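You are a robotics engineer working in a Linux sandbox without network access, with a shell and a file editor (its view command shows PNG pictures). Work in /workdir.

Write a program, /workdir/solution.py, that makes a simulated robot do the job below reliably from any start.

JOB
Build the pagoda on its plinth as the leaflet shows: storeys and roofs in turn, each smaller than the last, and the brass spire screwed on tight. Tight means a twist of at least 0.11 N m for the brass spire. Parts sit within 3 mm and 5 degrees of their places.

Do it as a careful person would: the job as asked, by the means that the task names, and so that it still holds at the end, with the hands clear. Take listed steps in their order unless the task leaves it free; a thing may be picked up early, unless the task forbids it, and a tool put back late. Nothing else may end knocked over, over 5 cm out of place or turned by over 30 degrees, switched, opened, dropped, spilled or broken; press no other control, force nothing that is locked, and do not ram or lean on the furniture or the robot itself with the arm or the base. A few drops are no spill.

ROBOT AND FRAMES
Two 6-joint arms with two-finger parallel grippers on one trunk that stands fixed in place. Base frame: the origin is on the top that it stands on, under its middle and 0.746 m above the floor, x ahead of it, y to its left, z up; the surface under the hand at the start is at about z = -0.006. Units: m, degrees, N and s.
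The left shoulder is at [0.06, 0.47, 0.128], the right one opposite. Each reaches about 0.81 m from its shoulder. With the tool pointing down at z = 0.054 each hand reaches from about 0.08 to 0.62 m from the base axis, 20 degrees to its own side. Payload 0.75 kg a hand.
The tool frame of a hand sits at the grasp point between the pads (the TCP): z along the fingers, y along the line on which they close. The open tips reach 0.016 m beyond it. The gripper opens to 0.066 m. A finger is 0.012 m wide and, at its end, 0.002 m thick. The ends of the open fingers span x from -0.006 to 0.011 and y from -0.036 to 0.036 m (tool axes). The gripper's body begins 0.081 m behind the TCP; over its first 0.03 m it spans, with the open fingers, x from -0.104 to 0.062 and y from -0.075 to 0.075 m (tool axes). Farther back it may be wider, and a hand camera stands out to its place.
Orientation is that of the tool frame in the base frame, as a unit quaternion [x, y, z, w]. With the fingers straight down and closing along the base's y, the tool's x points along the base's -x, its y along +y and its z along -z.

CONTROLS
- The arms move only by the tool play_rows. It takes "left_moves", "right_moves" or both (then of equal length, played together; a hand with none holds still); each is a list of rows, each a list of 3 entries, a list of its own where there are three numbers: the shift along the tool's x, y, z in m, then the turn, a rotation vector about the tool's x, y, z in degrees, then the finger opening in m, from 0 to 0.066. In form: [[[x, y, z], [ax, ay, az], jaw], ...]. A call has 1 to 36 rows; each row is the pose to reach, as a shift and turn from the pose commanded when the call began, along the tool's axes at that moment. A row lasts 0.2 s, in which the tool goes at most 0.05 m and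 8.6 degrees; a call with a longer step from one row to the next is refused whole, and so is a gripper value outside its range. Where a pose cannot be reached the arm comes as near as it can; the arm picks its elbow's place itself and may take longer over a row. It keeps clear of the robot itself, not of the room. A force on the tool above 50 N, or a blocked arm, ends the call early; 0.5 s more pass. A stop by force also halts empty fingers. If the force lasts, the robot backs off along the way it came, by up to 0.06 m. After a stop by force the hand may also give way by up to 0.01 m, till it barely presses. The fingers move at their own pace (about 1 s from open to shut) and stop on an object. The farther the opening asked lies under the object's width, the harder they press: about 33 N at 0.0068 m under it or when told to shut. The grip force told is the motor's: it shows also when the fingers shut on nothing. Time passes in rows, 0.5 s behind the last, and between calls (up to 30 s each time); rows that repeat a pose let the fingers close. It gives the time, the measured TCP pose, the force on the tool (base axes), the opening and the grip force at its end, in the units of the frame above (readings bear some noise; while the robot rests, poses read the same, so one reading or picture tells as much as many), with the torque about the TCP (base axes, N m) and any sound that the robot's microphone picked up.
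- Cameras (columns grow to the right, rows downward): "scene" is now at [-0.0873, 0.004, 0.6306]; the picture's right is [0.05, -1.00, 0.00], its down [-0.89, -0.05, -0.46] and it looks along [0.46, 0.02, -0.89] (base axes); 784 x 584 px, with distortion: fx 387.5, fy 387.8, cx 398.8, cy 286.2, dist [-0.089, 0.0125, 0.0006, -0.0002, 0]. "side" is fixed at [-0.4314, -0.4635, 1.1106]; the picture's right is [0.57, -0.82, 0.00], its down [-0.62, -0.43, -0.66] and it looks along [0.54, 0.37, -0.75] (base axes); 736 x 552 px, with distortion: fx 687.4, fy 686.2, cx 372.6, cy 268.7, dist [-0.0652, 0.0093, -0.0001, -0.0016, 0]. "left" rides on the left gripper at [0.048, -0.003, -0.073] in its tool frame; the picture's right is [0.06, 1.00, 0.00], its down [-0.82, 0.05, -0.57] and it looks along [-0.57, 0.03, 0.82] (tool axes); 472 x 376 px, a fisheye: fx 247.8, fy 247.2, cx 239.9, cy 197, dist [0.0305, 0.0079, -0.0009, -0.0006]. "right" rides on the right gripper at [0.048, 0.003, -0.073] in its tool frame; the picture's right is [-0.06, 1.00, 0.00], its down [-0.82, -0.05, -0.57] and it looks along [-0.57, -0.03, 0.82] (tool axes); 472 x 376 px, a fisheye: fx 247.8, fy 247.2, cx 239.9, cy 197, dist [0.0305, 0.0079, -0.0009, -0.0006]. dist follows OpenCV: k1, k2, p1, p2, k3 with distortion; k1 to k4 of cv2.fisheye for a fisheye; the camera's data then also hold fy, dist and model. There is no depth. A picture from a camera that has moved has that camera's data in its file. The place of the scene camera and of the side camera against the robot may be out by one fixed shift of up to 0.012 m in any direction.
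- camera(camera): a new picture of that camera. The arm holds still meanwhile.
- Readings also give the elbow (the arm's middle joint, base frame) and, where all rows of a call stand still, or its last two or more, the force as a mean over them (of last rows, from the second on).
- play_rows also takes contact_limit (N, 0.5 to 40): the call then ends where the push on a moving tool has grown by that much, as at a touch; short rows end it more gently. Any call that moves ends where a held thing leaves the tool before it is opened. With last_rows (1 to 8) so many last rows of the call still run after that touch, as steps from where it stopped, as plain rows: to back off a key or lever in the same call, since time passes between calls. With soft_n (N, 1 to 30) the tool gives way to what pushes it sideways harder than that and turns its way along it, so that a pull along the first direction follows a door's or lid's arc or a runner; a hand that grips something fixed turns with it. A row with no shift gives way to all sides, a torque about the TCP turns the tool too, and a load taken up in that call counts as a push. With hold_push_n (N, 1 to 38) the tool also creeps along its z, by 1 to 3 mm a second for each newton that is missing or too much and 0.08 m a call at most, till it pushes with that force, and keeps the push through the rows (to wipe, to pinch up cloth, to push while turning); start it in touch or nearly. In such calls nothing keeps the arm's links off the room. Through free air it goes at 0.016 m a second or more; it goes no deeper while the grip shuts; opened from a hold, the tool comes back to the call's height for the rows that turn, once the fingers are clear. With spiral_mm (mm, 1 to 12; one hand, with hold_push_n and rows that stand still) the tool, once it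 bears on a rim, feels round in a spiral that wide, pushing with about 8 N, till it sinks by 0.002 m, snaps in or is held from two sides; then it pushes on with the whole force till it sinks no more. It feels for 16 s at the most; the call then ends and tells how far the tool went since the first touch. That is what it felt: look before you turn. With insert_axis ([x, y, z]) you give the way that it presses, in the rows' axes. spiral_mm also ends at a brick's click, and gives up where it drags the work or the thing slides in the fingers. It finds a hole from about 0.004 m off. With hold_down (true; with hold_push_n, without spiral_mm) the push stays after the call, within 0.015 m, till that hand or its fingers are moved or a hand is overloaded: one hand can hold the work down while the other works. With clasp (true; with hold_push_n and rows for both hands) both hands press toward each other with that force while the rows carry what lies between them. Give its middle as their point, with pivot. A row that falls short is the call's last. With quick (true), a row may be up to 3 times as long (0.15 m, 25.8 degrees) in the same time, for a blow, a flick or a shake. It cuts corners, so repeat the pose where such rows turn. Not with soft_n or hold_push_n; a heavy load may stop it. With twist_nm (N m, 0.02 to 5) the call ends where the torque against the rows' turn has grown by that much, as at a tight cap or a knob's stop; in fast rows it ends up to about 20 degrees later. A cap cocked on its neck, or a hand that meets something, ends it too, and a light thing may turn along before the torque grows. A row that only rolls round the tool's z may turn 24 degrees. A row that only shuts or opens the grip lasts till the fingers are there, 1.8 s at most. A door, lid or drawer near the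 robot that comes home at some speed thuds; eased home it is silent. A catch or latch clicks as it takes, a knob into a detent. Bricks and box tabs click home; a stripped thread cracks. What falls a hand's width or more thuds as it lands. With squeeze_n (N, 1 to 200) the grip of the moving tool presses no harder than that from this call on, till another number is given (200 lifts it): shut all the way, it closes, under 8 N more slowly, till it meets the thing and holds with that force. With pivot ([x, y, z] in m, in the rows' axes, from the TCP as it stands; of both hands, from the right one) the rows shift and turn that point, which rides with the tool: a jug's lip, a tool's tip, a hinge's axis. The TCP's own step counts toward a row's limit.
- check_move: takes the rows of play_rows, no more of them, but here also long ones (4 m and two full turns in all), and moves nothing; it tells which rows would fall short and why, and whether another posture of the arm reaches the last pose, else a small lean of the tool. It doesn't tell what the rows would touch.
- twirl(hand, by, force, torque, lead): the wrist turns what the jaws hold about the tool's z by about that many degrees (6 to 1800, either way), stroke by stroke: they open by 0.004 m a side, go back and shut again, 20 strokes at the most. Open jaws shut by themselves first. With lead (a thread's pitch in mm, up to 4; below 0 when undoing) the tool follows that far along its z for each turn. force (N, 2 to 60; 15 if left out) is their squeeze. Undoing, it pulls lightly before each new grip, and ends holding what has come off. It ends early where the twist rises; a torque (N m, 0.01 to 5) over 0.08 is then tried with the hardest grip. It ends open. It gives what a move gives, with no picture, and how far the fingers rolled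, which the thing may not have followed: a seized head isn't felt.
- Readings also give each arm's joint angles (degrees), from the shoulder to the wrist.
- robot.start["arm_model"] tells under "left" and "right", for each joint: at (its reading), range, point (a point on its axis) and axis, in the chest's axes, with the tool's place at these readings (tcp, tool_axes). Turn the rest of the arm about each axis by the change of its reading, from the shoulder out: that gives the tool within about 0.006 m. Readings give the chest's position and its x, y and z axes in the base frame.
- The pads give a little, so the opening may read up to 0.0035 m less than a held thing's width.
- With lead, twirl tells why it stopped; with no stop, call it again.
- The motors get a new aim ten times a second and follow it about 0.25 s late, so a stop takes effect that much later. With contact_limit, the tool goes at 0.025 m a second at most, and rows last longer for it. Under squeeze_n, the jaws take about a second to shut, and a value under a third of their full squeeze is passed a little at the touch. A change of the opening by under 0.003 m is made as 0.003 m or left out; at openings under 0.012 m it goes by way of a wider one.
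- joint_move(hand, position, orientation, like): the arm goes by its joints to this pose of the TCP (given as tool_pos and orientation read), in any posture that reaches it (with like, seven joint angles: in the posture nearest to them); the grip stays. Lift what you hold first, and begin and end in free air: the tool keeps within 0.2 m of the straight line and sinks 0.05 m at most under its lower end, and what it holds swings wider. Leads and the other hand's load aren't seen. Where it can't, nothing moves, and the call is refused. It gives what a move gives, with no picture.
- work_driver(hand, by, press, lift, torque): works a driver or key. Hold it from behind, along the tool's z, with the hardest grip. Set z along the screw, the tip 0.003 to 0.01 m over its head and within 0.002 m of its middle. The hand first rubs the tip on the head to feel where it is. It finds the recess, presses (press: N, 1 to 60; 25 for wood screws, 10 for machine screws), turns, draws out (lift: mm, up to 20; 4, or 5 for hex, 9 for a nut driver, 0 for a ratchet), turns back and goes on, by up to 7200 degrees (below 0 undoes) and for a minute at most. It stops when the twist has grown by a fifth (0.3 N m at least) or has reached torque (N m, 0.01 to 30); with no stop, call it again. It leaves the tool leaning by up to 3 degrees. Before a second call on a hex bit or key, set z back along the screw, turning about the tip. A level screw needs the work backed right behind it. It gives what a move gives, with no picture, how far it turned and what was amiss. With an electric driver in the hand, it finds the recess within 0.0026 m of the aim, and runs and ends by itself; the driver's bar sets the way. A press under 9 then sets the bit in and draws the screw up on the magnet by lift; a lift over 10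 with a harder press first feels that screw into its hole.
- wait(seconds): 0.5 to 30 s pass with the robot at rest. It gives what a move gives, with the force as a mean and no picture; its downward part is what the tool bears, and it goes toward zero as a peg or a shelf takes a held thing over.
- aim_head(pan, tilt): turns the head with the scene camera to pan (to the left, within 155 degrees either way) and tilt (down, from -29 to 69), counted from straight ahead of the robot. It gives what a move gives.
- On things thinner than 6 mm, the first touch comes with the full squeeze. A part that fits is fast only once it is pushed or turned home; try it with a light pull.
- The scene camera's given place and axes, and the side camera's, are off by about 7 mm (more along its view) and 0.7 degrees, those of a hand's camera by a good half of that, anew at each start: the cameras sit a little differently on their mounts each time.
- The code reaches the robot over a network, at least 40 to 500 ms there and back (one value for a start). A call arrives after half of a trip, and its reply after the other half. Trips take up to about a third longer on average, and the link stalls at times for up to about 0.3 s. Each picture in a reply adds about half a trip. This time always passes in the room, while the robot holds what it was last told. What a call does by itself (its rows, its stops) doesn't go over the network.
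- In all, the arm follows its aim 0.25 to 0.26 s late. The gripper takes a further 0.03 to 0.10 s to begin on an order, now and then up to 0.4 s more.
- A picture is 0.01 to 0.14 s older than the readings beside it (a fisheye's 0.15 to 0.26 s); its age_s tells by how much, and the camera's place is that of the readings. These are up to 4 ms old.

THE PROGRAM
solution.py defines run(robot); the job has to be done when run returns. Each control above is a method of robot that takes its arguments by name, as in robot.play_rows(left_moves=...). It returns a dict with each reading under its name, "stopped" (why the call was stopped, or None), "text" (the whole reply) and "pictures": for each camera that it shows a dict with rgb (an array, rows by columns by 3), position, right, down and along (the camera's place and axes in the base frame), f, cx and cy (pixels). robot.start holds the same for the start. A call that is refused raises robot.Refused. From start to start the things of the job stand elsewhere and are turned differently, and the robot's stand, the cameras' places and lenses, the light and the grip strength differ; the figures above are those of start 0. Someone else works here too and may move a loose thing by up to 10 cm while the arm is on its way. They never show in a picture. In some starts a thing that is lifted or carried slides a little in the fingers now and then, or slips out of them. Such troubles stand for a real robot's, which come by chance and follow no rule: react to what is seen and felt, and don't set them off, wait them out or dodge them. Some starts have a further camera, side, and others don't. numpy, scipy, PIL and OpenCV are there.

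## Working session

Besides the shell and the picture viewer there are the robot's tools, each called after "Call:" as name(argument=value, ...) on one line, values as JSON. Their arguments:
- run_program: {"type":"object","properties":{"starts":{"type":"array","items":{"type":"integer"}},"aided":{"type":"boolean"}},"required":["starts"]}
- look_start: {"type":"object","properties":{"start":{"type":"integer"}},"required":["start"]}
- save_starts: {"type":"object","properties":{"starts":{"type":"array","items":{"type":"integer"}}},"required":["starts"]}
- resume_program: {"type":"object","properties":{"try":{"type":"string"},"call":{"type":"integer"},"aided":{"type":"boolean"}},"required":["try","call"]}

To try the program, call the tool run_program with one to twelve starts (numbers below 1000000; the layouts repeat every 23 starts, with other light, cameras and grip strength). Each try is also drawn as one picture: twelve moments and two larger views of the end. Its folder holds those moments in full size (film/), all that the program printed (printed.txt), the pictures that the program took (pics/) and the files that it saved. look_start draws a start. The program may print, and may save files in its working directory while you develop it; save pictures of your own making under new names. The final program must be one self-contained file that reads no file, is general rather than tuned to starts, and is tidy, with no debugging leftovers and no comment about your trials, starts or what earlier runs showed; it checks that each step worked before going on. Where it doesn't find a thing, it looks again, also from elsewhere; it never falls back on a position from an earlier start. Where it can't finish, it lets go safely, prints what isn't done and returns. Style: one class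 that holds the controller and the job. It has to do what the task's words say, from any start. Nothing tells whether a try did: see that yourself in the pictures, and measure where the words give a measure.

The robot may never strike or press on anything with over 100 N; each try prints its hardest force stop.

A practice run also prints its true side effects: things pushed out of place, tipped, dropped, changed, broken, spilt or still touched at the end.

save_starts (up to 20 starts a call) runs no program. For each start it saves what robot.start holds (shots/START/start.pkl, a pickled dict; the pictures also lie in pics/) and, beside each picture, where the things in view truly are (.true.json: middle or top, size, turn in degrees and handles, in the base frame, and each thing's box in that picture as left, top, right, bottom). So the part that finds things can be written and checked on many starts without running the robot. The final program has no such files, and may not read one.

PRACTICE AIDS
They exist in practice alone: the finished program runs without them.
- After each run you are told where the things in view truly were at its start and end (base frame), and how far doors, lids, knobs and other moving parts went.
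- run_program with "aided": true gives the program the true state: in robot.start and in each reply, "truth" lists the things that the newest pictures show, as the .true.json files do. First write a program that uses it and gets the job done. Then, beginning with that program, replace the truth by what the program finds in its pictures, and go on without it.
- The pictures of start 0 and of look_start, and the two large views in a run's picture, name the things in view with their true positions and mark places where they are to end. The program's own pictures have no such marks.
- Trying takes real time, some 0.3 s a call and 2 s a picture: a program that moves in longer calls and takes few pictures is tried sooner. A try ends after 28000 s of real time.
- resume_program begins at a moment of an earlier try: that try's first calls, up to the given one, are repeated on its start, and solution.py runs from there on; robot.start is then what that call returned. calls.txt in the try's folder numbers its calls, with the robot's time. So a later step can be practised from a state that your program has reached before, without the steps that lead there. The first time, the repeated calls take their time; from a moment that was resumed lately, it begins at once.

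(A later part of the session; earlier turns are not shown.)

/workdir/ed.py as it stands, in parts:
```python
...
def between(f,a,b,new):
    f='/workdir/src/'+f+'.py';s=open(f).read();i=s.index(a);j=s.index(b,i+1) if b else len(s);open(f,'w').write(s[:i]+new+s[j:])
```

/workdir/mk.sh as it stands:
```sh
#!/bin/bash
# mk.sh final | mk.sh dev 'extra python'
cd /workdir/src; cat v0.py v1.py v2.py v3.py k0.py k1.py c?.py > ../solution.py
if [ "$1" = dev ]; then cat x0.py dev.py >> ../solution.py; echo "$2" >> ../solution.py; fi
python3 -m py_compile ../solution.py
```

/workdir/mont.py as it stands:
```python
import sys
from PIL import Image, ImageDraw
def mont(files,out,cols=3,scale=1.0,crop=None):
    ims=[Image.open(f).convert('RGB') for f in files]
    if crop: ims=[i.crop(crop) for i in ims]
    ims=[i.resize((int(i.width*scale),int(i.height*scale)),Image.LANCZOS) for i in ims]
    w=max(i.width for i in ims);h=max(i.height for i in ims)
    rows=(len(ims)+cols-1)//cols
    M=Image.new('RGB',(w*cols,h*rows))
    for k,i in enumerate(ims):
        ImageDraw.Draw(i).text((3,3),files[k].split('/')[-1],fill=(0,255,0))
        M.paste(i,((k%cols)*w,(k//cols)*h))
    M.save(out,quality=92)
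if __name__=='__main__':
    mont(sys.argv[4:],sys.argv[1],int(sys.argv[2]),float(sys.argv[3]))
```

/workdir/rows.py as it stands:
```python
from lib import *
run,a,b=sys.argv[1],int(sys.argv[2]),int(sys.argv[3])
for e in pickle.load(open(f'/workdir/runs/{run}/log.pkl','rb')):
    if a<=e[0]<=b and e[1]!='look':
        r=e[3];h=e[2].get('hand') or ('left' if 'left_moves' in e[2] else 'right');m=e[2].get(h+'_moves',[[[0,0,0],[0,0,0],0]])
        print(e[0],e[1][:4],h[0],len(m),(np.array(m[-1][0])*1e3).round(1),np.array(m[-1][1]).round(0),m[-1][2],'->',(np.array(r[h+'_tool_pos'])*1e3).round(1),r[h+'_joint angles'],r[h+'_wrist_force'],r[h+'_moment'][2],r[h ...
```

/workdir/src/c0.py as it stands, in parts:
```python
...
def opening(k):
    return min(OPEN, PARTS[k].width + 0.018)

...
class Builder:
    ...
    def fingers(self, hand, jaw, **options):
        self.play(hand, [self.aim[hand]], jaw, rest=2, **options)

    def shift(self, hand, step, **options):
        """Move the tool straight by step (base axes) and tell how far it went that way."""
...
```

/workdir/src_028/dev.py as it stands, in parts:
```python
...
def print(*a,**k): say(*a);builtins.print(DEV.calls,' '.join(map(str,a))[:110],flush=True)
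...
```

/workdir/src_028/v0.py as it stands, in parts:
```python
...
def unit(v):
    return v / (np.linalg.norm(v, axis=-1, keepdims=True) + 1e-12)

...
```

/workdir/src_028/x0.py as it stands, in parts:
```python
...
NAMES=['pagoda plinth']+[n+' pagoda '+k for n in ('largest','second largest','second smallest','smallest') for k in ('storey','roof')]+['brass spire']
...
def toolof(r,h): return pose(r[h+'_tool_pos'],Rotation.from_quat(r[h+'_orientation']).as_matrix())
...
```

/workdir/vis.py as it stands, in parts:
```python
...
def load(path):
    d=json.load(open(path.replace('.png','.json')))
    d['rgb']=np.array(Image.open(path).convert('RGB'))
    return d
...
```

View /workdir/pics/m.png

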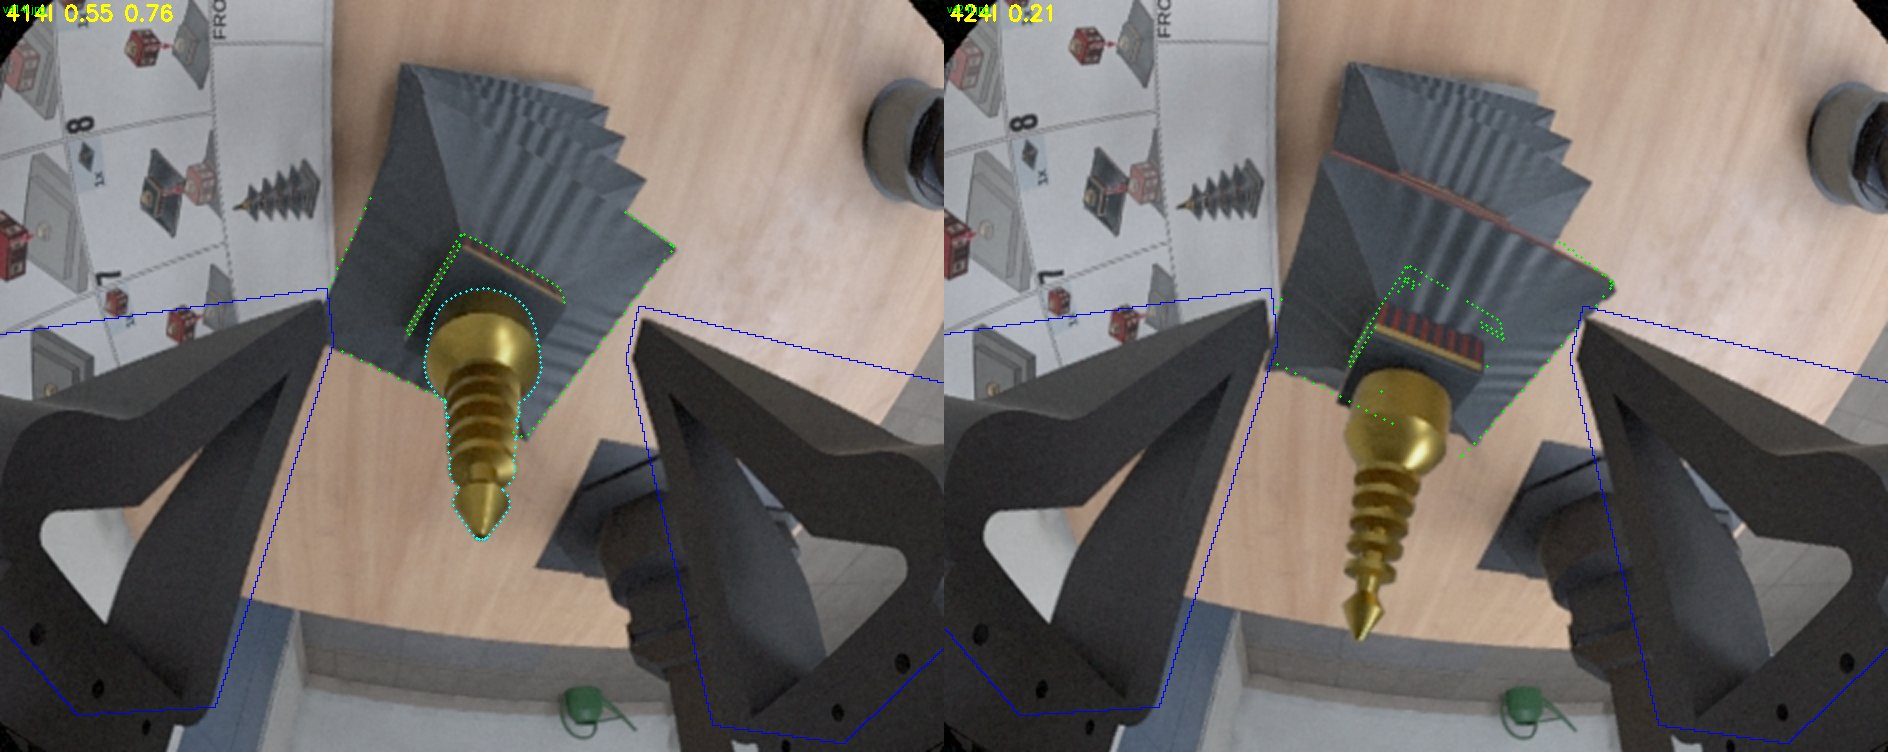

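```bash
cd /workdir && sed -n '415,426p' runs/030_start99/calls.txt | cut -c1-200; ./mk.sh dev '
def MAIN(b):
    DEV.calls=417
    for e in pickle.load(open("/workdir/runs/030_start99/log.pkl","rb")):
        if 418<=e[0]<=423 and e[1]!="look":
            r=getattr(b.robot.r,e[1])(**e[2])
            c=b.robot.r.camera(camera="scene")
            print(e[0],r["left_tool_pos"],r.get("sound"))
            for t in c["truth"]:
                if t["name"] in NAMES[6:]: builtins.print("   ",t["name"],t["centre"],t["yaw"],t["tilt"])
'
```

```text
415 777.5 s play_rows
416 779.5 s play_rows
417 781.5 s play_rows
418 786.3 s play_rows
419 791.1 s play_rows
420 793.4 s play_rows
421 794.8 s play_rows
422 796.8 s play_rows
423 801.4 s play_rows
424 801.6 s camera
425 802.4 s camera
426 803.1 s camera
```

Call:
resume_program(try="030_start99", call=417, aided=true)

```text
start 99: the program ran to its end; ended at 804 s after 12 calls; force stops 0; side effects: none; picture: runs/031_start99/film.png
truly, at the start (base frame, m): pagoda plinth middle [0.336, 0.147, 0.02], turned -84.0 degrees; largest pagoda storey middle [0.289, -0.346, 0.02], turned -174.0 degrees; largest pagoda roof middle [0.293, 0.457, 0.019], turned -165.0 degrees; second largest pagoda storey middle [0.183, 0.288, 0.02], turned -118.0 degrees; second largest pagoda roof middle [0.279, -0.04, 0.019], turned 73.0 degrees; second smallest pagoda storey middle [0.132, -0.2, 0.02], turned -168.0 degrees; second smallest pagoda roof middle [0.123, -0.046, 0.019], turned -66.0 degrees; smallest pagoda storey middle [0.125, 0.055, 0.02], turned -20.0 degrees; smallest pagoda roof middle [0.424, -0.24, 0.018], turned -131.0 degrees; brass spire middle [0.038, -0.331, 0.008], turned -54.0 degrees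; pagoda leaflet middle [0.552, 0.097, 0.132], turned -81.0 degrees
truly, at the end (base frame, m): pagoda plinth middle [0.335, 0.147, 0.02], turned -83.0 degrees; largest pagoda storey middle [0.335, 0.147, 0.051], turned -176.0 degrees; largest pagoda roof middle [0.335, 0.147, 0.08], turned 91.0 degrees; second largest pagoda storey middle [0.335, 0.147, 0.109], turned 178.0 degrees; second largest pagoda roof middle [0.335, 0.147, 0.138], turned 85.0 degrees; second smallest pagoda storey middle [0.335, 0.147, 0.167], turned 172.0 degrees; second smallest pagoda roof middle [0.335, 0.147, 0.196], turned -11.0 degrees; smallest pagoda storey middle [0.335, 0.147, 0.225], turned -11.0 degrees; smallest pagoda roof middle [0.336, 0.147, 0.253], turned 169.0 degrees; brass spire middle [0.336, 0.147, 0.294], turned 95.0 degrees; pagoda leaflet middle [0.552, 0.097, 0.132], turned -81.0 degrees; notebook middle [0.594, -0.572, 0.006], turned -97.0 degrees
417 418 [0.3337, 0.1483, 0.2853] None
    second smallest pagoda roof [0.335, 0.146, 0.196] -11.0 0
    smallest pagoda storey [0.335, 0.146, 0.225] -14.0 0
    smallest pagoda roof [0.335, 0.146, 0.253] 163.0 0
    brass spire [0.336, 0.146, 0.294] -102.0 0
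417 419 [0.3347, 0.1485, 0.2852] None
    second smallest pagoda roof [0.334, 0.147, 0.196] -11.0 1
    smallest pagoda storey [0.334, 0.147, 0.225] -14.0 0
    smallest pagoda roof [0.333, 0.147, 0.253] 163.0 0
    brass spire [0.333, 0.147, 0.294] 129.0 0
417 420 [0.3351, 0.1474, 0.2848] None
    second smallest pagoda roof [0.335, 0.147, 0.196] -11.0 0
    smallest pagoda storey [0.334, 0.147, 0.225] -14.0 0
    smallest pagoda roof [0.334, 0.147, 0.253] 163.0 0
    brass spire [0.334, 0.147, 0.294] 89.0 0
417 421 [0.3348, 0.1474, 0.2861] None
    second smallest pagoda roof [0.334, 0.147, 0.196] -11.0 0
    smallest pagoda storey [0.334, 0.147, 0.225] -14.0 1
    smallest pagoda roof [0.334, 0.147, 0.255] 163.0 0
    brass spire [0.334, 0.147, 0.295] 89.0 0
417 422 [0.3354, 0.1469, 0.2862] None
    second smallest pagoda roof [0.335, 0.147, 0.196] -11.0 0
    smallest pagoda storey [0.335, 0.147, 0.225] -11.0 0
    smallest pagoda roof [0.336, 0.147, 0.253] 169.0 0
    brass spire [0.336, 0.147, 0.294] 95.0 0
417 423 [0.3355, 0.1472, 0.2872] None
    second smallest pagoda roof [0.335, 0.147, 0.196] -11.0 0
    smallest pagoda storey [0.335, 0.147, 0.225] -11.0 0
    smallest pagoda roof [0.336, 0.147, 0.253] 169.0 0
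    brass spire [0.336, 0.147, 0.294] 95.0 0
```

```bash
cd /workdir && ./mk.sh dev '
def MAIN(b):
    c=b.robot.r.camera(camera="left")
    for t in c["truth"]:
        if t["name"] in NAMES[6:]: builtins.print("   ",t["name"],t["centre"],t["yaw"],t["tilt"])
'
```

```text
(no output)
```

Call:
resume_program(try="030_start99", call=421, aided=true)

```text
start 99: the program ran to its end; ended at 795 s after 1 calls; force stops 0; side effects: gr spire is still touched; picture: runs/032_start99/film.png
truly, at the start (base frame, m): pagoda plinth middle [0.336, 0.147, 0.02], turned -84.0 degrees; largest pagoda storey middle [0.289, -0.346, 0.02], turned -174.0 degrees; largest pagoda roof middle [0.293, 0.457, 0.019], turned -165.0 degrees; second largest pagoda storey middle [0.183, 0.288, 0.02], turned -118.0 degrees; second largest pagoda roof middle [0.279, -0.04, 0.019], turned 73.0 degrees; second smallest pagoda storey middle [0.132, -0.2, 0.02], turned -168.0 degrees; second smallest pagoda roof middle [0.123, -0.046, 0.019], turned -66.0 degrees; smallest pagoda storey middle [0.125, 0.055, 0.02], turned -20.0 degrees; smallest pagoda roof middle [0.424, -0.24, 0.018], turned -131.0 degrees; brass spire middle [0.038, -0.331, 0.008], turned -54.0 degrees; pagoda leaflet middle [0.552, 0.097, 0.132], turned -81.0 degrees
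truly, at the end (base frame, m): pagoda plinth middle [0.335, 0.147, 0.02], turned -83.0 degrees; largest pagoda storey middle [0.335, 0.147, 0.051], turned -176.0 degrees; largest pagoda roof middle [0.335, 0.147, 0.08], turned 91.0 degrees; second largest pagoda roof middle [0.335, 0.147, 0.138], turned 85.0 degrees; second smallest pagoda storey middle [0.335, 0.147, 0.167], turned 172.0 degrees; second smallest pagoda roof middle [0.335, 0.147, 0.196], turned -11.0 degrees; smallest pagoda storey middle [0.335, 0.147, 0.225], turned -14.0 degrees; smallest pagoda roof middle [0.334, 0.147, 0.253], turned 163.0 degrees; brass spire middle [0.334, 0.147, 0.294], turned 89.0 degrees; pagoda leaflet middle [0.552, 0.097, 0.132], turned -81.0 degrees; notebook middle [0.594, -0.572, 0.006], turned -97.0 degrees
    second smallest pagoda roof [0.335, 0.147, 0.196] -11.0 0
    smallest pagoda storey [0.335, 0.147, 0.225] -14.0 0
    smallest pagoda roof [0.334, 0.147, 0.253] 163.0 0
    brass spire [0.334, 0.147, 0.294] 89.0 0
```

Call:
resume_program(try="030_start99", call=422, aided=true)

```text
start 99: the program ran to its end; ended at 797 s after 1 calls; force stops 0; side effects: gr spire is still touched; picture: runs/033_start99/film.png
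truly, at the start (base frame, m): pagoda plinth middle [0.336, 0.147, 0.02], turned -84.0 degrees; largest pagoda storey middle [0.289, -0.346, 0.02], turned -174.0 degrees; largest pagoda roof middle [0.293, 0.457, 0.019], turned -165.0 degrees; second largest pagoda storey middle [0.183, 0.288, 0.02], turned -118.0 degrees; second largest pagoda roof middle [0.279, -0.04, 0.019], turned 73.0 degrees; second smallest pagoda storey middle [0.132, -0.2, 0.02], turned -168.0 degrees; second smallest pagoda roof middle [0.123, -0.046, 0.019], turned -66.0 degrees; smallest pagoda storey middle [0.125, 0.055, 0.02], turned -20.0 degrees; smallest pagoda roof middle [0.424, -0.24, 0.018], turned -131.0 degrees; brass spire middle [0.038, -0.331, 0.008], turned -54.0 degrees; pagoda leaflet middle [0.552, 0.097, 0.132], turned -81.0 degrees
truly, at the end (base frame, m): pagoda plinth middle [0.335, 0.147, 0.02], turned -83.0 degrees; largest pagoda storey middle [0.335, 0.147, 0.051], turned -176.0 degrees; largest pagoda roof middle [0.335, 0.147, 0.08], turned 91.0 degrees; second largest pagoda roof middle [0.335, 0.147, 0.138], turned 85.0 degrees; second smallest pagoda storey middle [0.335, 0.147, 0.167], turned 172.0 degrees; second smallest pagoda roof middle [0.335, 0.147, 0.196], turned -11.0 degrees; smallest pagoda storey middle [0.337, 0.153, 0.229], turned -12.0 degrees; smallest pagoda roof middle [0.34, 0.161, 0.258], turned 167.0 degrees; brass spire middle [0.344, 0.17, 0.298], turned 95.0 degrees; pagoda leaflet middle [0.552, 0.097, 0.132], turned -81.0 degrees; notebook middle [0.594, -0.572, 0.006], turned -97.0 degrees
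    second smallest pagoda roof [0.335, 0.147, 0.196] -11.0 0
    smallest pagoda storey [0.337, 0.153, 0.229] -12.0 18
    smallest pagoda roof [0.34, 0.161, 0.258] 167.0 14
    brass spire [0.344, 0.17, 0.298] 95.0 14
```

```bash
cd /workdir && ls runs/033_start99/pics runs/033_start99/film; grep -n "SPIRE\b\|BRASS" src/v0.py | head -20; python3 mont.py pics/m.png 2 2 $(ls runs/032_start99/pics/*left*.png | tail -1) $(ls runs/033_start99/pics/*left*.png | tail -1)
```

```text
runs/033_start99/film:
00_780s.png
01_780s.png
02_780s.png
03_780s.png
04_780s.png
05_780s.png
06_797s.png
07_797s.png
08_797s.png
09_797s.png
10_797s.png
11_797s.png

runs/033_start99/pics:
478_left.json
478_left.png
10:TABLE, RED, WALL, SLATE, STONE, WOOD, BRASS, GOLD, FINGER, RAIL, FRAME, PANE, DOOR, RISER = range(14)
```

View /workdir/pics/m.png

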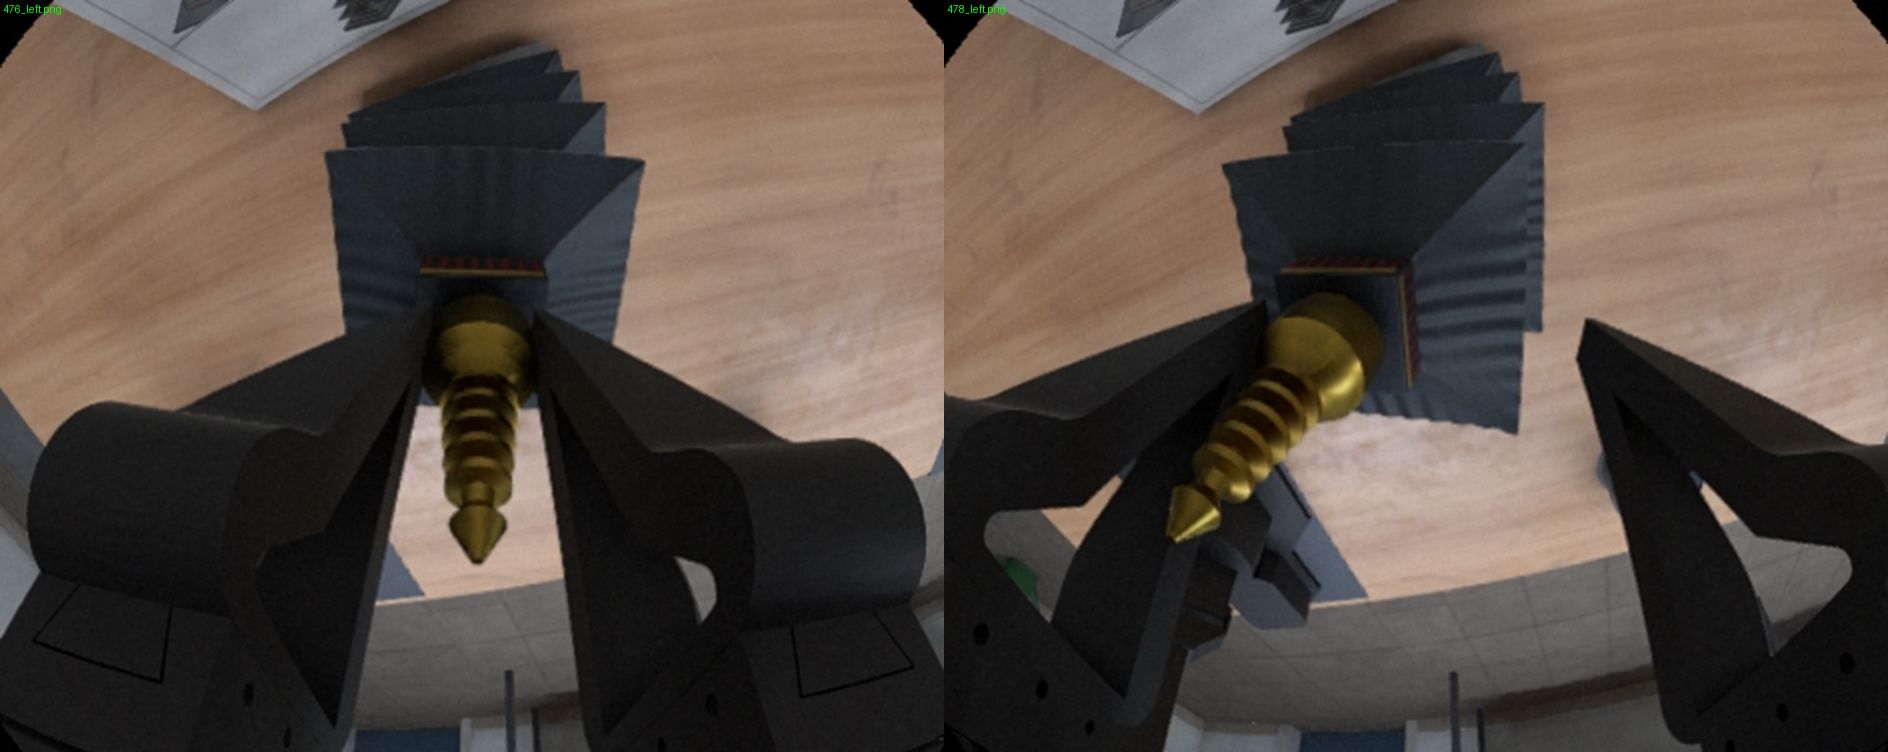

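```bash
cd /workdir && cat src/v0.py
```

```text
from itertools import product
from types import SimpleNamespace

import cv2
import numpy as np
from scipy.sparse.csgraph import dijkstra
from scipy.spatial import ConvexHull
from scipy.spatial.transform import Rotation

TABLE, RED, WALL, SLATE, STONE, WOOD, BRASS, GOLD, FINGER, RAIL, FRAME, PANE, DOOR, RISER = range(14)
QUARTERS = (0, 90, 180, 270)
inv = np.linalg.inv

def pose(place=(0, 0, 0), axes=None):
    T = np.eye(4)
    T[:3, 3] = place
    if axes is not None:
        T[:3, :3] = axes
    return T

def twist(x):
    return pose(x[:3], cv2.Rodrigues(np.asarray(x[3:], float))[0])

def untwist(T):
    return np.r_[T[:3, 3], Rotation.from_matrix(T[:3, :3]).as_rotvec()]

def turn(axis, degrees):
    return twist(np.r_[0, 0, 0, np.radians(degrees) * np.eye(3)['xyz'.index(axis)]])

def carry(T, points):
    return np.asarray(points) @ T[:3, :3].T + T[:3, 3]

def unit(v):
    return v / (np.linalg.norm(v, axis=-1, keepdims=True) + 1e-12)

def lathe(sides, profile):
    """Edges and convex slices of a body with this many sides; its profile is (half width, height, material beneath) in mm."""
    r, z = np.array([(0, 0)] + [p[:2] for p in profile], float).T / 1000
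    z[0] = z[1]
    stuff = [p[2] for p in profile]
    angle = 2 * np.pi * np.arange(sides) / sides
    out = np.c_[np.cos(angle), np.sin(angle), np.zeros(sides)]
    corner = (out + np.roll(out, -1, 0)) / (1 + np.cos(angle[1]))
    up = np.array([0, 0, 1.0])
    rings = [a * corner + b * up for a, b in zip(r, z)]
    normals = [unit(dz * out - dr * up) for dr, dz in zip(np.diff(r), np.diff(z))]
    edges, planes, stuffs = [], [], []
    for i, n in enumerate(normals):
        if i:
            edges.append(np.stack([np.roll(rings[i], 1, 0), rings[i], normals[i - 1], n], 1))
        if z[i + 1] > z[i]:
            edges.append(np.stack([rings[i], rings[i + 1], n, np.roll(n, -1, 0)], 1))
            planes.append(np.vstack([np.c_[n, (n * rings[i]).sum(1)], np.r_[up, z[i + 1]], np.r_[-up, -z[i]]]))
            stuffs.append([stuff[i]] * sides + [stuff[i + 1], stuff[i - 1]])
    return SimpleNamespace(edges=np.vstack(edges), planes=np.array(planes), stuffs=np.array(stuffs), round=sides > 4, panels=[])

def paint(shape, wall, panels):
    """Put mirrored panels (from, to, bottom, top, material) on all four walls of a shape."""
    shape.panels, edges = panels, [shape.edges]
    for near, far, low, high, _ in panels:
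        corners = np.array([(wall, far, low), (wall, far, high), (wall, near, high), (wall, near, low), (wall, far, low)])
        sides = np.array([(a, b, (1, 0, 0), (1, 0, 0)) for a, b in zip(corners, corners[1:] if near else corners[1:3])])
        edges += [carry(turn('z', a), sides * (1, mirror, 1)) for a in QUARTERS for mirror in (-1, 1)]
    shape.edges = np.vstack(edges)

def cast(bodies, directions):
    depth = np.full(len(directions), np.inf)
    stuff = np.full(len(directions), TABLE)
    for shape, T in bodies:
        normals = shape.planes[..., :3] @ T[:3, :3].T
        slope = (directions @ normals.reshape(-1, 3).T).reshape(len(directions), *normals.shape[:2])
        t = (shape.planes[..., 3] + normals @ T[:3, 3]) / np.where(np.abs(slope) < 1e-9, 1e-9, slope)
        entry = np.where(slope <= -1e-9, t, -np.inf)
        near = entry.max(2)
        near[(near >= np.where(slope > -1e-9, t, np.inf).min(2)) | (near <= 0)] = np.inf
        rows = np.flatnonzero(near.min(1) < depth)
        solid = near[rows].argmin(1)
        side = entry[rows, solid].argmax(1)
        depth[rows], stuff[rows] = near[rows, solid], shape.stuffs[solid, side]
        if shape.panels:
            rows = rows[stuff[rows] == WALL]
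            hit = carry(inv(T), directions[rows] * depth[rows, None])
            out, up = np.abs(hit[:, :2]).min(1), hit[:, 2]
            for near, far, low, high, material in shape.panels:
                stuff[rows[(near <= out) & (out < far) & (low < up) & (up < high)]] = material
    return depth, stuff

def project(view, X):
    k = view.dist
    if view.fisheye:
        r = np.hypot(X[..., 0], X[..., 1]) + 1e-12
        t = np.minimum(np.arctan2(r, X[..., 2]), 1.6)
        s = t * np.polyval([k[3], k[2], k[1], k[0], 1], t * t) / r
        x, y = X[..., 0] * s, X[..., 1] * s
    else:
        z = np.maximum(X[..., 2], 1e-3)
        a, b = X[..., 0] / z, X[..., 1] / z
        r2 = np.minimum(a * a + b * b, 3)
        s = np.polyval([k[4], k[1], k[0], 1], r2)
        x = a * s + 2 * k[2] * a * b + k[3] * (r2 + 2 * a * a)
        y = b * s + k[2] * (r2 + 2 * b * b) + 2 * k[3] * a * b
    return np.stack([x, y], -1) * view.focal + view.centre

def rays(view, pixels):
    flat = ((np.asarray(pixels, float) - view.centre) / view.focal).reshape(-1, 1, 2)
    undistort = cv2.fisheye.undistortPoints if view.fisheye else cv2.undistortPoints
    flat = undistort(flat, np.eye(3), view.dist).reshape(-1, 2)
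    return unit(np.c_[flat, np.ones(len(flat))])

def make_view(picture):
    axes = np.array([picture[k] for k in ('right', 'down', 'along')], float).T
    rgb = np.asarray(picture['rgb'], np.float32)
    return SimpleNamespace(
        rgb=rgb, smooth=cv2.GaussianBlur(rgb, (0, 0), 0.7), size=np.array(rgb.shape[1::-1]),
        pose=pose(picture['position'], Rotation.from_matrix(axes).as_matrix()),
        focal=np.array([picture['f'], picture.get('fy', picture['f'])]), centre=np.array([picture['cx'], picture['cy']]),
        dist=np.array(picture['dist'], float), fisheye=picture['model'] == 'fisheye', 
        hidden=np.zeros(rgb.shape[:2], bool), known=np.zeros(rgb.shape[:2], bool))

def sample(image, pixels):
    flat = pixels.reshape(len(pixels), -1, 2).astype(np.float32)
    return cv2.remap(image, flat, None, cv2.INTER_LINEAR, borderMode=cv2.BORDER_REPLICATE).reshape(pixels.shape[:-1] + image.shape[2:])

def inside(view, pixels, margin=3):
    ok = ((pixels > margin) & (pixels < view.size - 1 - margin)).all(-1)
    return ok & (np.linalg.norm(pixels - view.centre, axis=-1) < 268) if view.fisheye else ok
```

```bash
cd /workdir && cat > src/e4.py <<'E'
def peek(b,tag):
    c=b.robot.r.camera(camera="left")
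    builtins.print(tag,[(t["centre"],t["yaw"],t["tilt"]) for t in c["truth"] if t["name"] in NAMES[8:]])
def go(b,rows,**k):
    r=b.robot.r.play_rows(left_moves=rows,**k);peek(b,(r['left_finger_gap'],r['left_wrist_force']))
Z=[0,0,0]
E
./mk.sh dev "$(cat src/e4.py)
def MAIN(b):
    go(b,[[Z,Z,.031]]*3)
    go(b,[[Z,[0,0,-7],.031],[Z,[0,0,-14],.031],[Z,[0,0,-21],.031]])
    go(b,[[Z,Z,.066]]*3)
"; cat src/v1.py | head -60
```

```text
TONES = {TABLE: (150, 118, 78), RED: (160, 45, 32), WALL: (100, 38, 25), SLATE: (48, 50, 55), STONE: (115, 110, 110),
         WOOD: (180, 145, 110), BRASS: (120, 82, 14), GOLD: (125, 88, 35), FINGER: (30, 30, 30), RAIL: (52, 26, 24),
         FRAME: (140, 120, 110), PANE: (45, 62, 42), DOOR: (48, 30, 18), RISER: (70, 64, 60)}

def tint(rgb):
    logs = np.log(np.asarray(rgb, np.float32) + 8)
    return np.stack([0.6 * logs.mean(-1), 1.5 * (logs[..., 0] - logs[..., 1]), 1.2 * (logs[..., 1] - logs[..., 2])], -1)

TINTS = tint([TONES[k] for k in sorted(TONES)])

def outline(view, group, T, others=(), spacing=3):
    """Sample points on the edges of a group of parts that a camera sees, with the change of colour to expect."""
    bodies = [(shape, T @ place) for shape, place in group]
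    found = []
    for k, (shape, place) in enumerate(group):
        a, b, n1, n2 = shape.edges.transpose(1, 0, 2)
        sight, grazing = unit(inv(bodies[k][1])[:3, 3] - a), 0.3 * ((n1 * n2).sum(1) > 0.99)
        front1, front2 = (n1 * sight).sum(1) > grazing, (n2 * sight).sum(1) > grazing
        a, b = carry(place, a), carry(place, b)
        length = np.linalg.norm(project(view, carry(T, a)) - project(view, carry(T, b)), axis=1)
        count = np.clip(np.round(length / spacing), 1, 24).astype(int) * ((front1 != front2) if shape.round else (front1 | front2))
        edge = np.repeat(np.arange(len(a)), count)
        share = (np.arange(len(edge)) - np.repeat(np.cumsum(count) - count, count) + 0.5) / count[edge]
        found.append(np.c_[a[edge] + share[:, None] * (b - a)[edge], unit(b - a)[edge], count[edge]])
    found = np.vstack(found)
    X = carry(T, found[:, :3])
    pixels = project(view, X)
    keep = inside(view, pixels) & (X[:, 2] > 0.01)
    keep[keep] &= ~view.hidden[tuple(np.round(pixels[keep]).astype(int).T[::-1])]
    if keep.any():
        keep[keep] &= cast(bodies + list(others), unit(X[keep]))[0] > np.linalg.norm(X[keep], axis=1) - 0.0006
    if keep.sum() < 8:
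        return None
    found, pixels = found[keep], pixels[keep]
    across = unit(project(view, carry(T, found[:, :3] + 1e-4 * found[:, 3:6])) - pixels)[:, ::-1] * (1, -1)
    stuff = cast(bodies + list(others), rays(view, np.vstack([pixels + 0.9 * across, pixels - 0.9 * across])))[1].reshape(2, -1)
    change = TINTS[stuff[0]] - TINTS[stuff[1]]
    contrast = np.linalg.norm(change, axis=1)
    keep = (contrast > 0.25) & ~np.isin(stuff, (RED, WALL)).all(0) & ~np.isin(stuff, (WOOD, TABLE)).all(0)
    if keep.sum() < 8:
        return None
    return SimpleNamespace(points=found[keep, :3], pixels=pixels[keep], across=across[keep], weight=1 / (0.3 + 0.05 * found[keep, 6]),
                           change=unit(change[keep]) * np.maximum(1, 0.6 / contrast[keep, None]))

def edge_candidates(view, rim, reach):
    """The four likeliest edges along each sample's normal: offsets in pixels and strengths from 0 to 1."""
    s = np.arange(-reach - 1.5, reach + 1.6, 0.5)
    line = rim.pixels[:, None] + s[:, None] * rim.across[:, None]
    along = 1.3 * rim.across[:, None, ::-1] * (1, -1)
    rgb = (sample(view.smooth, line - along) + sample(view.smooth, line) + sample(view.smooth, line + along)) / 3
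    step = tint(rgb[:, 4:]) - tint(rgb[:, :-4])
    match = (step * rim.change[:, None]).sum(2)[:, 1:-1]
    slope = np.linalg.norm(rgb[:, 3:-1] - rgb[:, 1:-3], axis=2)
    before, here, after = slope[:, :-2], slope[:, 1:-1], slope[:, 2:]
    match = np.maximum(match, 0) ** 2
    strength = np.where((here > before) & (here >= after), match / (match + 0.012), 0)
    offset = s[3:-3] + np.clip(0.25 * (before - after) / np.minimum(before - 2 * here + after, -1e-6), -0.25, 0.25)
    best = np.argsort(-strength, axis=1)[:, :4]
    return np.take_along_axis(offset, best, 1), np.take_along_axis(strength, best, 1)
```

Call:
resume_program(try="030_start99", call=421, aided=true)

```text
start 99: the program ran to its end; ended at 801 s after 6 calls; force stops 0; side effects: none; picture: runs/034_start99/film.png
truly, at the start (base frame, m): pagoda plinth middle [0.336, 0.147, 0.02], turned -84.0 degrees; largest pagoda storey middle [0.289, -0.346, 0.02], turned -174.0 degrees; largest pagoda roof middle [0.293, 0.457, 0.019], turned -165.0 degrees; second largest pagoda storey middle [0.183, 0.288, 0.02], turned -118.0 degrees; second largest pagoda roof middle [0.279, -0.04, 0.019], turned 73.0 degrees; second smallest pagoda storey middle [0.132, -0.2, 0.02], turned -168.0 degrees; second smallest pagoda roof middle [0.123, -0.046, 0.019], turned -66.0 degrees; smallest pagoda storey middle [0.125, 0.055, 0.02], turned -20.0 degrees; smallest pagoda roof middle [0.424, -0.24, 0.018], turned -131.0 degrees; brass spire middle [0.038, -0.331, 0.008], turned -54.0 degrees; pagoda leaflet middle [0.552, 0.097, 0.132], turned -81.0 degrees
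truly, at the end (base frame, m): pagoda plinth middle [0.335, 0.147, 0.02], turned -83.0 degrees; largest pagoda storey middle [0.335, 0.147, 0.051], turned -176.0 degrees; largest pagoda roof middle [0.335, 0.147, 0.08], turned 91.0 degrees; second largest pagoda roof middle [0.335, 0.147, 0.138], turned 85.0 degrees; second smallest pagoda storey middle [0.335, 0.147, 0.167], turned 172.0 degrees; second smallest pagoda roof middle [0.335, 0.147, 0.196], turned -11.0 degrees; smallest pagoda storey middle [0.335, 0.146, 0.225], turned -11.0 degrees; smallest pagoda roof middle [0.335, 0.146, 0.253], turned 169.0 degrees; brass spire middle [0.335, 0.146, 0.294], turned 96.0 degrees; pagoda leaflet middle [0.552, 0.097, 0.132], turned -81.0 degrees; notebook middle [0.594, -0.572, 0.006], turned -97.0 degrees
(0.0306, [-1.3, 1.7, -3.9]) [([0.336, 0.15, 0.255], 169.0, 2), ([0.336, 0.151, 0.296], 95.0, 2)]
(0.0308, [1.8, -0.5, -0.6]) [([0.335, 0.146, 0.253], 169.0, 0), ([0.335, 0.146, 0.294], 96.0, 0)]
(0.0656, [-0.7, 0.9, -2.1]) [([0.335, 0.146, 0.253], 169.0, 0), ([0.335, 0.146, 0.294], 96.0, 0)]
```

```bash
cd /workdir && cat > t31.py <<'E'
from lib import *
import glob,re
rows=[]
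for d in sorted(glob.glob('runs/030_*')+glob.glob('runs/028_*')):
    log={e[0]:e for e in pickle.load(open(d+'/log.pkl','rb')) if e[1]!='look'}
    L=open(d+'/log.txt').read().splitlines()
    for i,l in enumerate(L):
        if ' lower ' in l:
            n=int(l.split()[0]);kind=L[i-1].split()[1]
            h='left' if 'left_moves' in log[n][2] else 'right'
            seq=[];m=n
            while m in log and len(log[m][2].get(h+'_moves',[])) in (5,6) and m>int(L[i-1].split()[0]):
                seq.insert(0,m);m-=1
            while seq and len(log[seq[0]][2][h+'_moves'])==6: first=seq.pop(0)
            if not seq or seq[0]-1 not in log: continue
            seq=[seq[0]-1]+seq
            F=np.array([log[m][3][h+'_wrist_force'][2] for m in seq]);z=np.array([log[m][3][h+'_tool_pos'][2] for m in seq])*1e3
            rows.append((F.max()-F[0],d[5:],n,kind,F.round(0),(z-z[0]).round(1),''.join(str(len(log[m][2].get(h+'_moves',[]))) for m in seq)))
rows.sort(key=lambda r:-r[0])
print(len(rows),np.percentile([r[0] for r in rows],[10,50,90,97]))
for r in rows[:14]+rows[60:66]: print(*r[1:])
E
python3 t31.py
```

```text
39 [ 5.68 10.5  20.28 30.86]
030_start97 365 put [ 2.  1.  1. 19. 18. 35. 37.] [  0.   -3.   -5.9  -9.3 -11.3 -11.4 -11.4] 6555556
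030_start95 384 put [ 1.  1. 16. 24. 25. 19. 33. 34.] [ 0.  -5.  -6.6 -7.  -7.8 -9.5 -9.6 -9.7] 65555656
030_start99 336 put [ 1.  1.  1. 11. 18. 22.] [ 0.  -2.8 -5.9 -6.7 -6.8 -6.8] 655556
028_start21 217 put [-0.  1.  1.  5. 17. 20.] [ 0.  -3.1 -6.1 -7.  -7.5 -7.5] 655556
030_start100 446 put [ 2.  1.  0. 13. 15. 22. 17.] [  0.   -4.4  -7.7  -8.8 -11.2 -11.2 -11.2] 7555556
030_start98 323 put [ 1.  1.  0.  6. 14. 19.] [ 0.  -2.7 -4.9 -6.6 -7.  -7. ] 655556
028_start10 320 put [ 0.  1.  1. 10. 12. 18. 15.] [  0.   -4.8  -7.9  -8.4 -10.8 -11.9 -11.9] 6555556
028_start17 341 put [ 1.  0. 13. 12. 18. 17.] [ 0.  -4.  -6.2 -8.2 -8.8 -9. ] 655556
028_start1 71 put [ 0.  1.  5. 16. 16.] [ 0.  -3.3 -4.9 -5.1 -5.1] 65556
030_start100 207 put [ 2.  1.  1.  2.  2. 16. 16.] [  0.   -3.1  -6.7  -9.1 -10.8 -10.8 -11. ] 7555556
030_start100 376 put [ 2.  1.  1.  8. 12. 16.] [ 0.  -3.5 -6.2 -8.2 -8.5 -8.6] 655556
030_start96 211 put [ 1.  2.  2.  4. 12. 15.] [ 0.  -1.7 -5.8 -7.3 -7.4 -7.6] 655556
030_start95 426 put [ 0.  5.  9. 12. 13. 14.] [ 0.  -5.8 -5.9 -6.1 -6.3 -6.4] 755556
030_start97 389 put [ 1. -0.  3.  7. 13.  5. 14. 14.] [  0.   -4.4  -7.4  -7.7  -8.1 -11.2 -11.3 -11.3] 65555656
```

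```bash
cd /workdir && python3 - <<'E'
s=open('t31.py').read()
s=s.replace("if not seq or seq[0]-1 not in log: continue","if not seq or kind=='put': continue").replace("seq=[seq[0]-1]+seq","seq=[max(m for m in log if m<seq[0])]+seq")
s+='''
free=[]
for r in rows:
    F,z=r[4],r[5]
    f=[F[i]-F[0] for i in range(len(F)) if z[i]>z[-1]+3.5]
    if f: free.append((max(f),r))
free.sort(key=lambda x:-x[0]);print('free')
for f,r in free[:8]: print(f,*r[1:])
'''
s=s.replace("rows[:14]+rows[60:66]","rows[:6]+rows[100:103]")
open('t31.py','w').write(s)
E
python3 t31.py
```

```text
229 [ 1.7   7.1  12.62 15.46]
030_start96 105 offset [ 0.  1.  6.  0.  4. 11. 18. 24. 23.] [  0.   -4.4  -7.3 -13.2 -15.  -15.4 -15.7 -15.8 -15.9] 655555556
030_start96 288 offset [ 0.  0.  0.  1. 12. 14. 18. 19.] [  0.   -5.8  -8.5 -12.3 -14.3 -14.4 -14.3 -14.4] 65555556
028_start1 260 offset [ 1.  1.  2.  5. 13. 17. 20. 20.] [  0.   -7.2 -13.4 -13.8 -14.  -14.2 -14.3 -15.5] 65555556
028_start19 367 spire [-6.  1. 10. 12.  9.] [ 0.  -1.7 -3.5 -3.6 -3.6] 55556
028_start1 45 offset [ 0.  1.  1.  2.  1.  1. 13. 17. 15.] [  0.   -3.6  -6.2 -10.6 -12.7 -15.2 -15.9 -16.6 -17. ] 655555556
030_start96 183 offset [ 1.  2.  1.  0.  8. 11. 15. 17.] [  0.   -5.1  -8.4 -12.3 -13.3 -13.2 -13.3 -13.8] 65555556
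030_start99 219 offset [ 2. -0.  3.  0.  1.  8. 10. 10.] [  0.   -4.2  -5.4  -9.1 -11.7 -13.2 -13.3 -13.4] 75555556
028_start16 245 offset [1. 0. 1. 2. 1. 8. 9. 7.] [  0.   -3.9  -6.5  -9.2 -12.7 -14.6 -14.6 -14.7] 75555556
028_start16 282 offset [1. 2. 2. 1. 1. 3. 9. 8.] [  0.   -2.6  -4.8  -8.4 -11.4 -14.3 -14.7 -14.8] 75555556
free
11.0 028_start11 171 offset [ 0.  5. 11.  1.  1. 11. 12. 14.] [  0.   -4.3  -4.5 -10.7 -13.8 -14.3 -14.4 -14.5] 65555556
10.0 030_start98 260 offset [ 2.  5.  9. 12.  2.  9. 12. 14. 16. 16.] [  0.   -4.9  -5.   -5.1 -14.8 -15.3 -15.3 -15.3 -15.4 -15.5] 7555655556
8.0 030_start101 42 offset [ 1.  1.  2.  9.  0.  4.  6. 15. 15.] [  0.   -2.9  -5.3  -5.6 -10.5 -11.9 -13.2 -13.9 -14. ] 655565556
7.0 028_start11 51 offset [ 2.  9.  3.  2.  4.  7. 15. 13.] [  0.   -3.   -4.8  -8.7 -12.6 -12.8 -13.2 -13.3] 65555556
6.0 030_start96 105 offset [ 0.  1.  6.  0.  4. 11. 18. 24. 23.] [  0.   -4.4  -7.3 -13.2 -15.  -15.4 -15.7 -15.8 -15.9] 655555556
6.0 028_start21 458 spire [-5.  1. -0.  6.  5.] [ 0.   0.2 -3.5 -4.2 -4.1] 55556
6.0 028_start18 151 offset [ 2.  0.  2.  8. -1.  8.  8. 10. 11.] [  0.   -3.5  -5.9  -5.9 -13.7 -14.1 -14.1 -14.1 -14.1] 755565556
6.0 030_start94 151 offset [1. 1. 2. 7. 2. 4. 5. 8.] [  0.   -2.6  -5.4  -6.3 -11.7 -13.5 -13.2 -13.4] 75555556
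```

```bash
cd /workdir && grep -n -B6 -A3 "out of reach" runs/030_start97/log.txt | cut -c1-200; n=$(grep "out of reach" runs/030_start97/log.txt | head -1 | cut -d' ' -f1); python3 rows.py 030_start97 $((n-4)) $n | cut -c1-420; grep -h "fingers met" runs/030_*/log.txt runs/028*/log.txt; for r in 030_start100 030_start112; do n=$(grep "fingers met" runs/$r/log.txt | head -1 | cut -d' ' -f1); python3 rows.py $r $((n-4)) $n | cut -c1-220; done
```

```text
91-334  offset 0.57 0.63 [-1.3 -0.2  0.2  0.1 -0.2  0.4] true [-1.4  0.3 -1.  -0. ] tilt 1 [1.8, 5.4, 2.0]
92-337  placed true [ 0.  0.  0. -0.] tilt 0
93-340 survey [0, 9] [249.  40.  -2.] [0.249, 0.04, 0.02] 56.0
94-340 stance ('left', 0.035) (np.float64(-66.2473073537686), 5, 90)
95-340 pick right 9 336 68 0.41 [ 14.   2. 148.  34.  65.  62.] at [ 0.16 -0.32  0.01] [-0.98  0.   -0.21] t 540.1
96-342  locate right 9 moved 2.1 0.63 trim [-0.4  0.3 -0.2 -0.4  1.   2.1]
97:344 Trouble: the right arm stopped short: out of reach
98-346 survey [0, 9] [249.  40.  -2.] [0.249, 0.04, 0.02] 56.0
99-346 stance ('left', 0.035) (np.float64(-66.24719423042755), 5, 90)
100-346 pick right 9 348 102 0.73 [ 45. -12. 148.   7.  54. 112.] at [ 0.16 -0.33  0.01] [-0.98  0.   -0.21] t 550.9
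341 play r 15 [123.4 136.7 210.6] [-1. 44. 70.] 0.066 -> [ 181.2 -335.8   69.9] [14.4, -8.0, 0.0, 142.5, 31.1, 75.5, 68.2] [1.5, 0.1, 0.3] 0.09 0.0658 
343 play r 7 [-23.6   8.2  30.3] [-1.  2.  4.] 0.066 -> [ 179.7 -338.    42.8] [12.7, -4.8, 0.0, 146.4, 33.5, 68.2, 65.5] [1.1, 1.2, 1.3] 0.03 0.0658  ('right hand out of reach, approached as far as the arm can', "row 4 (row 4: the arm would meet the robot's body; short by 0.008 m and 1.0 degrees)")
344 join r 1 [0. 0. 0.] [0 0 0] 0 -> [ 174.3 -339.8   58.2] [12.7, -7.9, 0.0, 145.8, 32.5, 72.4, 68.2] [-0.5, -0.6, -2.9] -0.01 0.0658 
221 Trouble: the fingers met the storey 3
294 Trouble: the fingers met the roof 4
217 play l 8 [ 0.1  0.8 -0.4] [-0. -0. -0.] 0.066 -> [ 210.8 -182.7   44.8] [73.2, 49.8, 0.0, 53.6, 18.3, 44.0, -24.9] [-1.0, 2.8, 0.9] -0.01 0.066 
219 play l 3 [0. 0. 0.] [-0.  0. -0.] 0.06 -> [ 211.1 -182.4   41.2] [73.2, 50.1, 0.0, 53.6, 18.3, 44.0, -24.9] [0.8, -2.2, 0.3] -0.01 0.06 
220 play l 5 [ 8.7  1.4 11.7] [-0.  0. -0.] 0.06 -> [ 211.6 -184.2   31.8] [73.2, 51.0, 0.0, 53.9, 18.9, 42.4, -25.5] [-0.1, -0.7, 0.9] 0.02 0.06 
221 play l 5 [-30.2  -2.7 -35.8] [-0. -1.  1.] 0.06 -> [ 210.5 -180.9   52.4] [73.1, 49.5, 0.0, 52.6, 18.1, 46.3, -24.7] [-0.2, 0.3, -2.4] -0.03 0.06 
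290 play l 8 [0.5 1.  0.3] [-0.  0. -0.] 0.066 -> [375.2 -60.6  53. ] [56.1, 45.3, 0.0, 56.0, 11.5, 59.3, -34.3] [0.5, -0.4, 1.4] 0.04 0.0658 
292 play l 3 [ 0. -0.  0.] [0. 0. 0.] 0.045399999999999996 -> [373.  -58.   47.4] [56.1, 45.7, 0.0, 56.0, 11.6, 60.3, -34.3] [-4.3, 5.0, 0.2] 0.02 0.0458 
293 play l 5 [ 3.  -0.   7.5] [-0.  0. -0.] 0.045399999999999996 -> [375.3 -61.   45.2] [56.1, 46.0, 0.0, 56.2, 11.7, 58.7, -34.6] [0.9, -0.9, 0.7] 0.0 0.0458 
294 play l 5 [-15.8   2.6 -32.4] [-1. -1.  0.] 0.045399999999999996 -> [374.  -58.4  55.4] [56.1, 45.5, 0.0, 54.9, 11.2, 61.5, -34.4] [0.6, 0.1, -2.4] -0.03 0.0458 
```

```bash
cd /workdir && cat > t32.py <<'E'
from lib import *
import glob
X=[]
for d in sorted(glob.glob('runs/030_*')+glob.glob('runs/028_*')):
    log=[e for e in pickle.load(open(d+'/log.pkl','rb')) if e[1]=='play_rows']
    for a,b,c,e in zip(log,log[1:],log[2:],log[3:]):
        h='left' if 'left_moves' in b[2] else 'right'
        if not all(h+'_moves' in x[2] for x in (a,b,c,e)): continue
        mb,mc,me=[x[2][h+'_moves'] for x in (b,c,e)]
        if len(mb)==3 and len(mc)==5 and b[0]==a[0]+2 and mb[0][2]>0.03 and mc[-1][0][2]+mc[-1][0][0]>0:
            R=toolof(a[3],h)[:3,:3];cmd=R@mc[-1][0];u=unit(cmd)
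            if u[2]>-.5: continue
            p=[np.array(x[3][h+'_tool_pos']) for x in (a,b,c,e)]
            X.append(((p[1]-p[0])@u*1e3,(np.linalg.norm(cmd)-(p[2]-p[1])@u)*1e3,(p[3]-p[2])@u*1e3 if me[0][2]==0 else 0,mb[0][2]))
X=np.array(X);print(len(X));print(np.percentile(X[:,:3],[0,5,25,50,75,95,100],axis=0).round(1));print(np.corrcoef(X[:,:3].T).round(2))
print(X[np.argsort(-X[:,0])[:12]].round(3))
E
python3 t32.py
```

```text
265
[[-0.3 -2.8 -3.5]
 [-0.  -0.8 -0.1]
 [ 0.   0.1  0.2]
 [ 0.4  0.7  0.5]
 [ 1.1  1.7  0.9]
 [ 3.2  5.   1.9]
 [ 6.9 10.6  4. ]]
[[1.   0.62 0.13]
 [0.62 1.   0.17]
 [0.13 0.17 1.  ]]
[[ 6.85  5.34  0.4   0.06]
 [ 6.19  5.82  0.58  0.04]
 [ 5.56  5.84  0.    0.04]
 [ 5.3   6.92 -0.03  0.04]
 [ 4.73  4.22  3.25  0.06]
 [ 4.67  4.42  2.21  0.06]
 [ 3.95  5.04  0.29  0.06]
 [ 3.81  3.91  0.3   0.04]
 [ 3.77  3.54 -0.08  0.04]
 [ 3.61  5.21  0.    0.06]
 [ 3.5   5.81  3.92  0.05]
 [ 3.27  3.69  1.24  0.04]]
```

```bash
cd /workdir && cp -r src src_030 && python3 - <<'E'
from ed import *
between('src/c1.py',"""        self.fingers(hand, opening(k))
        drop =""","""            self.shift(hand, 1.5 * over)""","""        if self.descend(hand, self.places[k] @ grasp.hold, unit(over), opening(k)) > 0.005 + 0.01 * abs(goal[2, 1]):
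""") if 0 else None
E
cat ed.py
```

```text
def sub(f,a,b,n=1):
    f='/workdir/src/'+f+'.py';s=open(f).read();assert a in s,(f,a);open(f,'w').write(s.replace(a,b,n))
def between(f,a,b,new):
    f='/workdir/src/'+f+'.py';s=open(f).read();i=s.index(a);j=s.index(b,i+1) if b else len(s);open(f,'w').write(s[:i]+new+s[j:])
```

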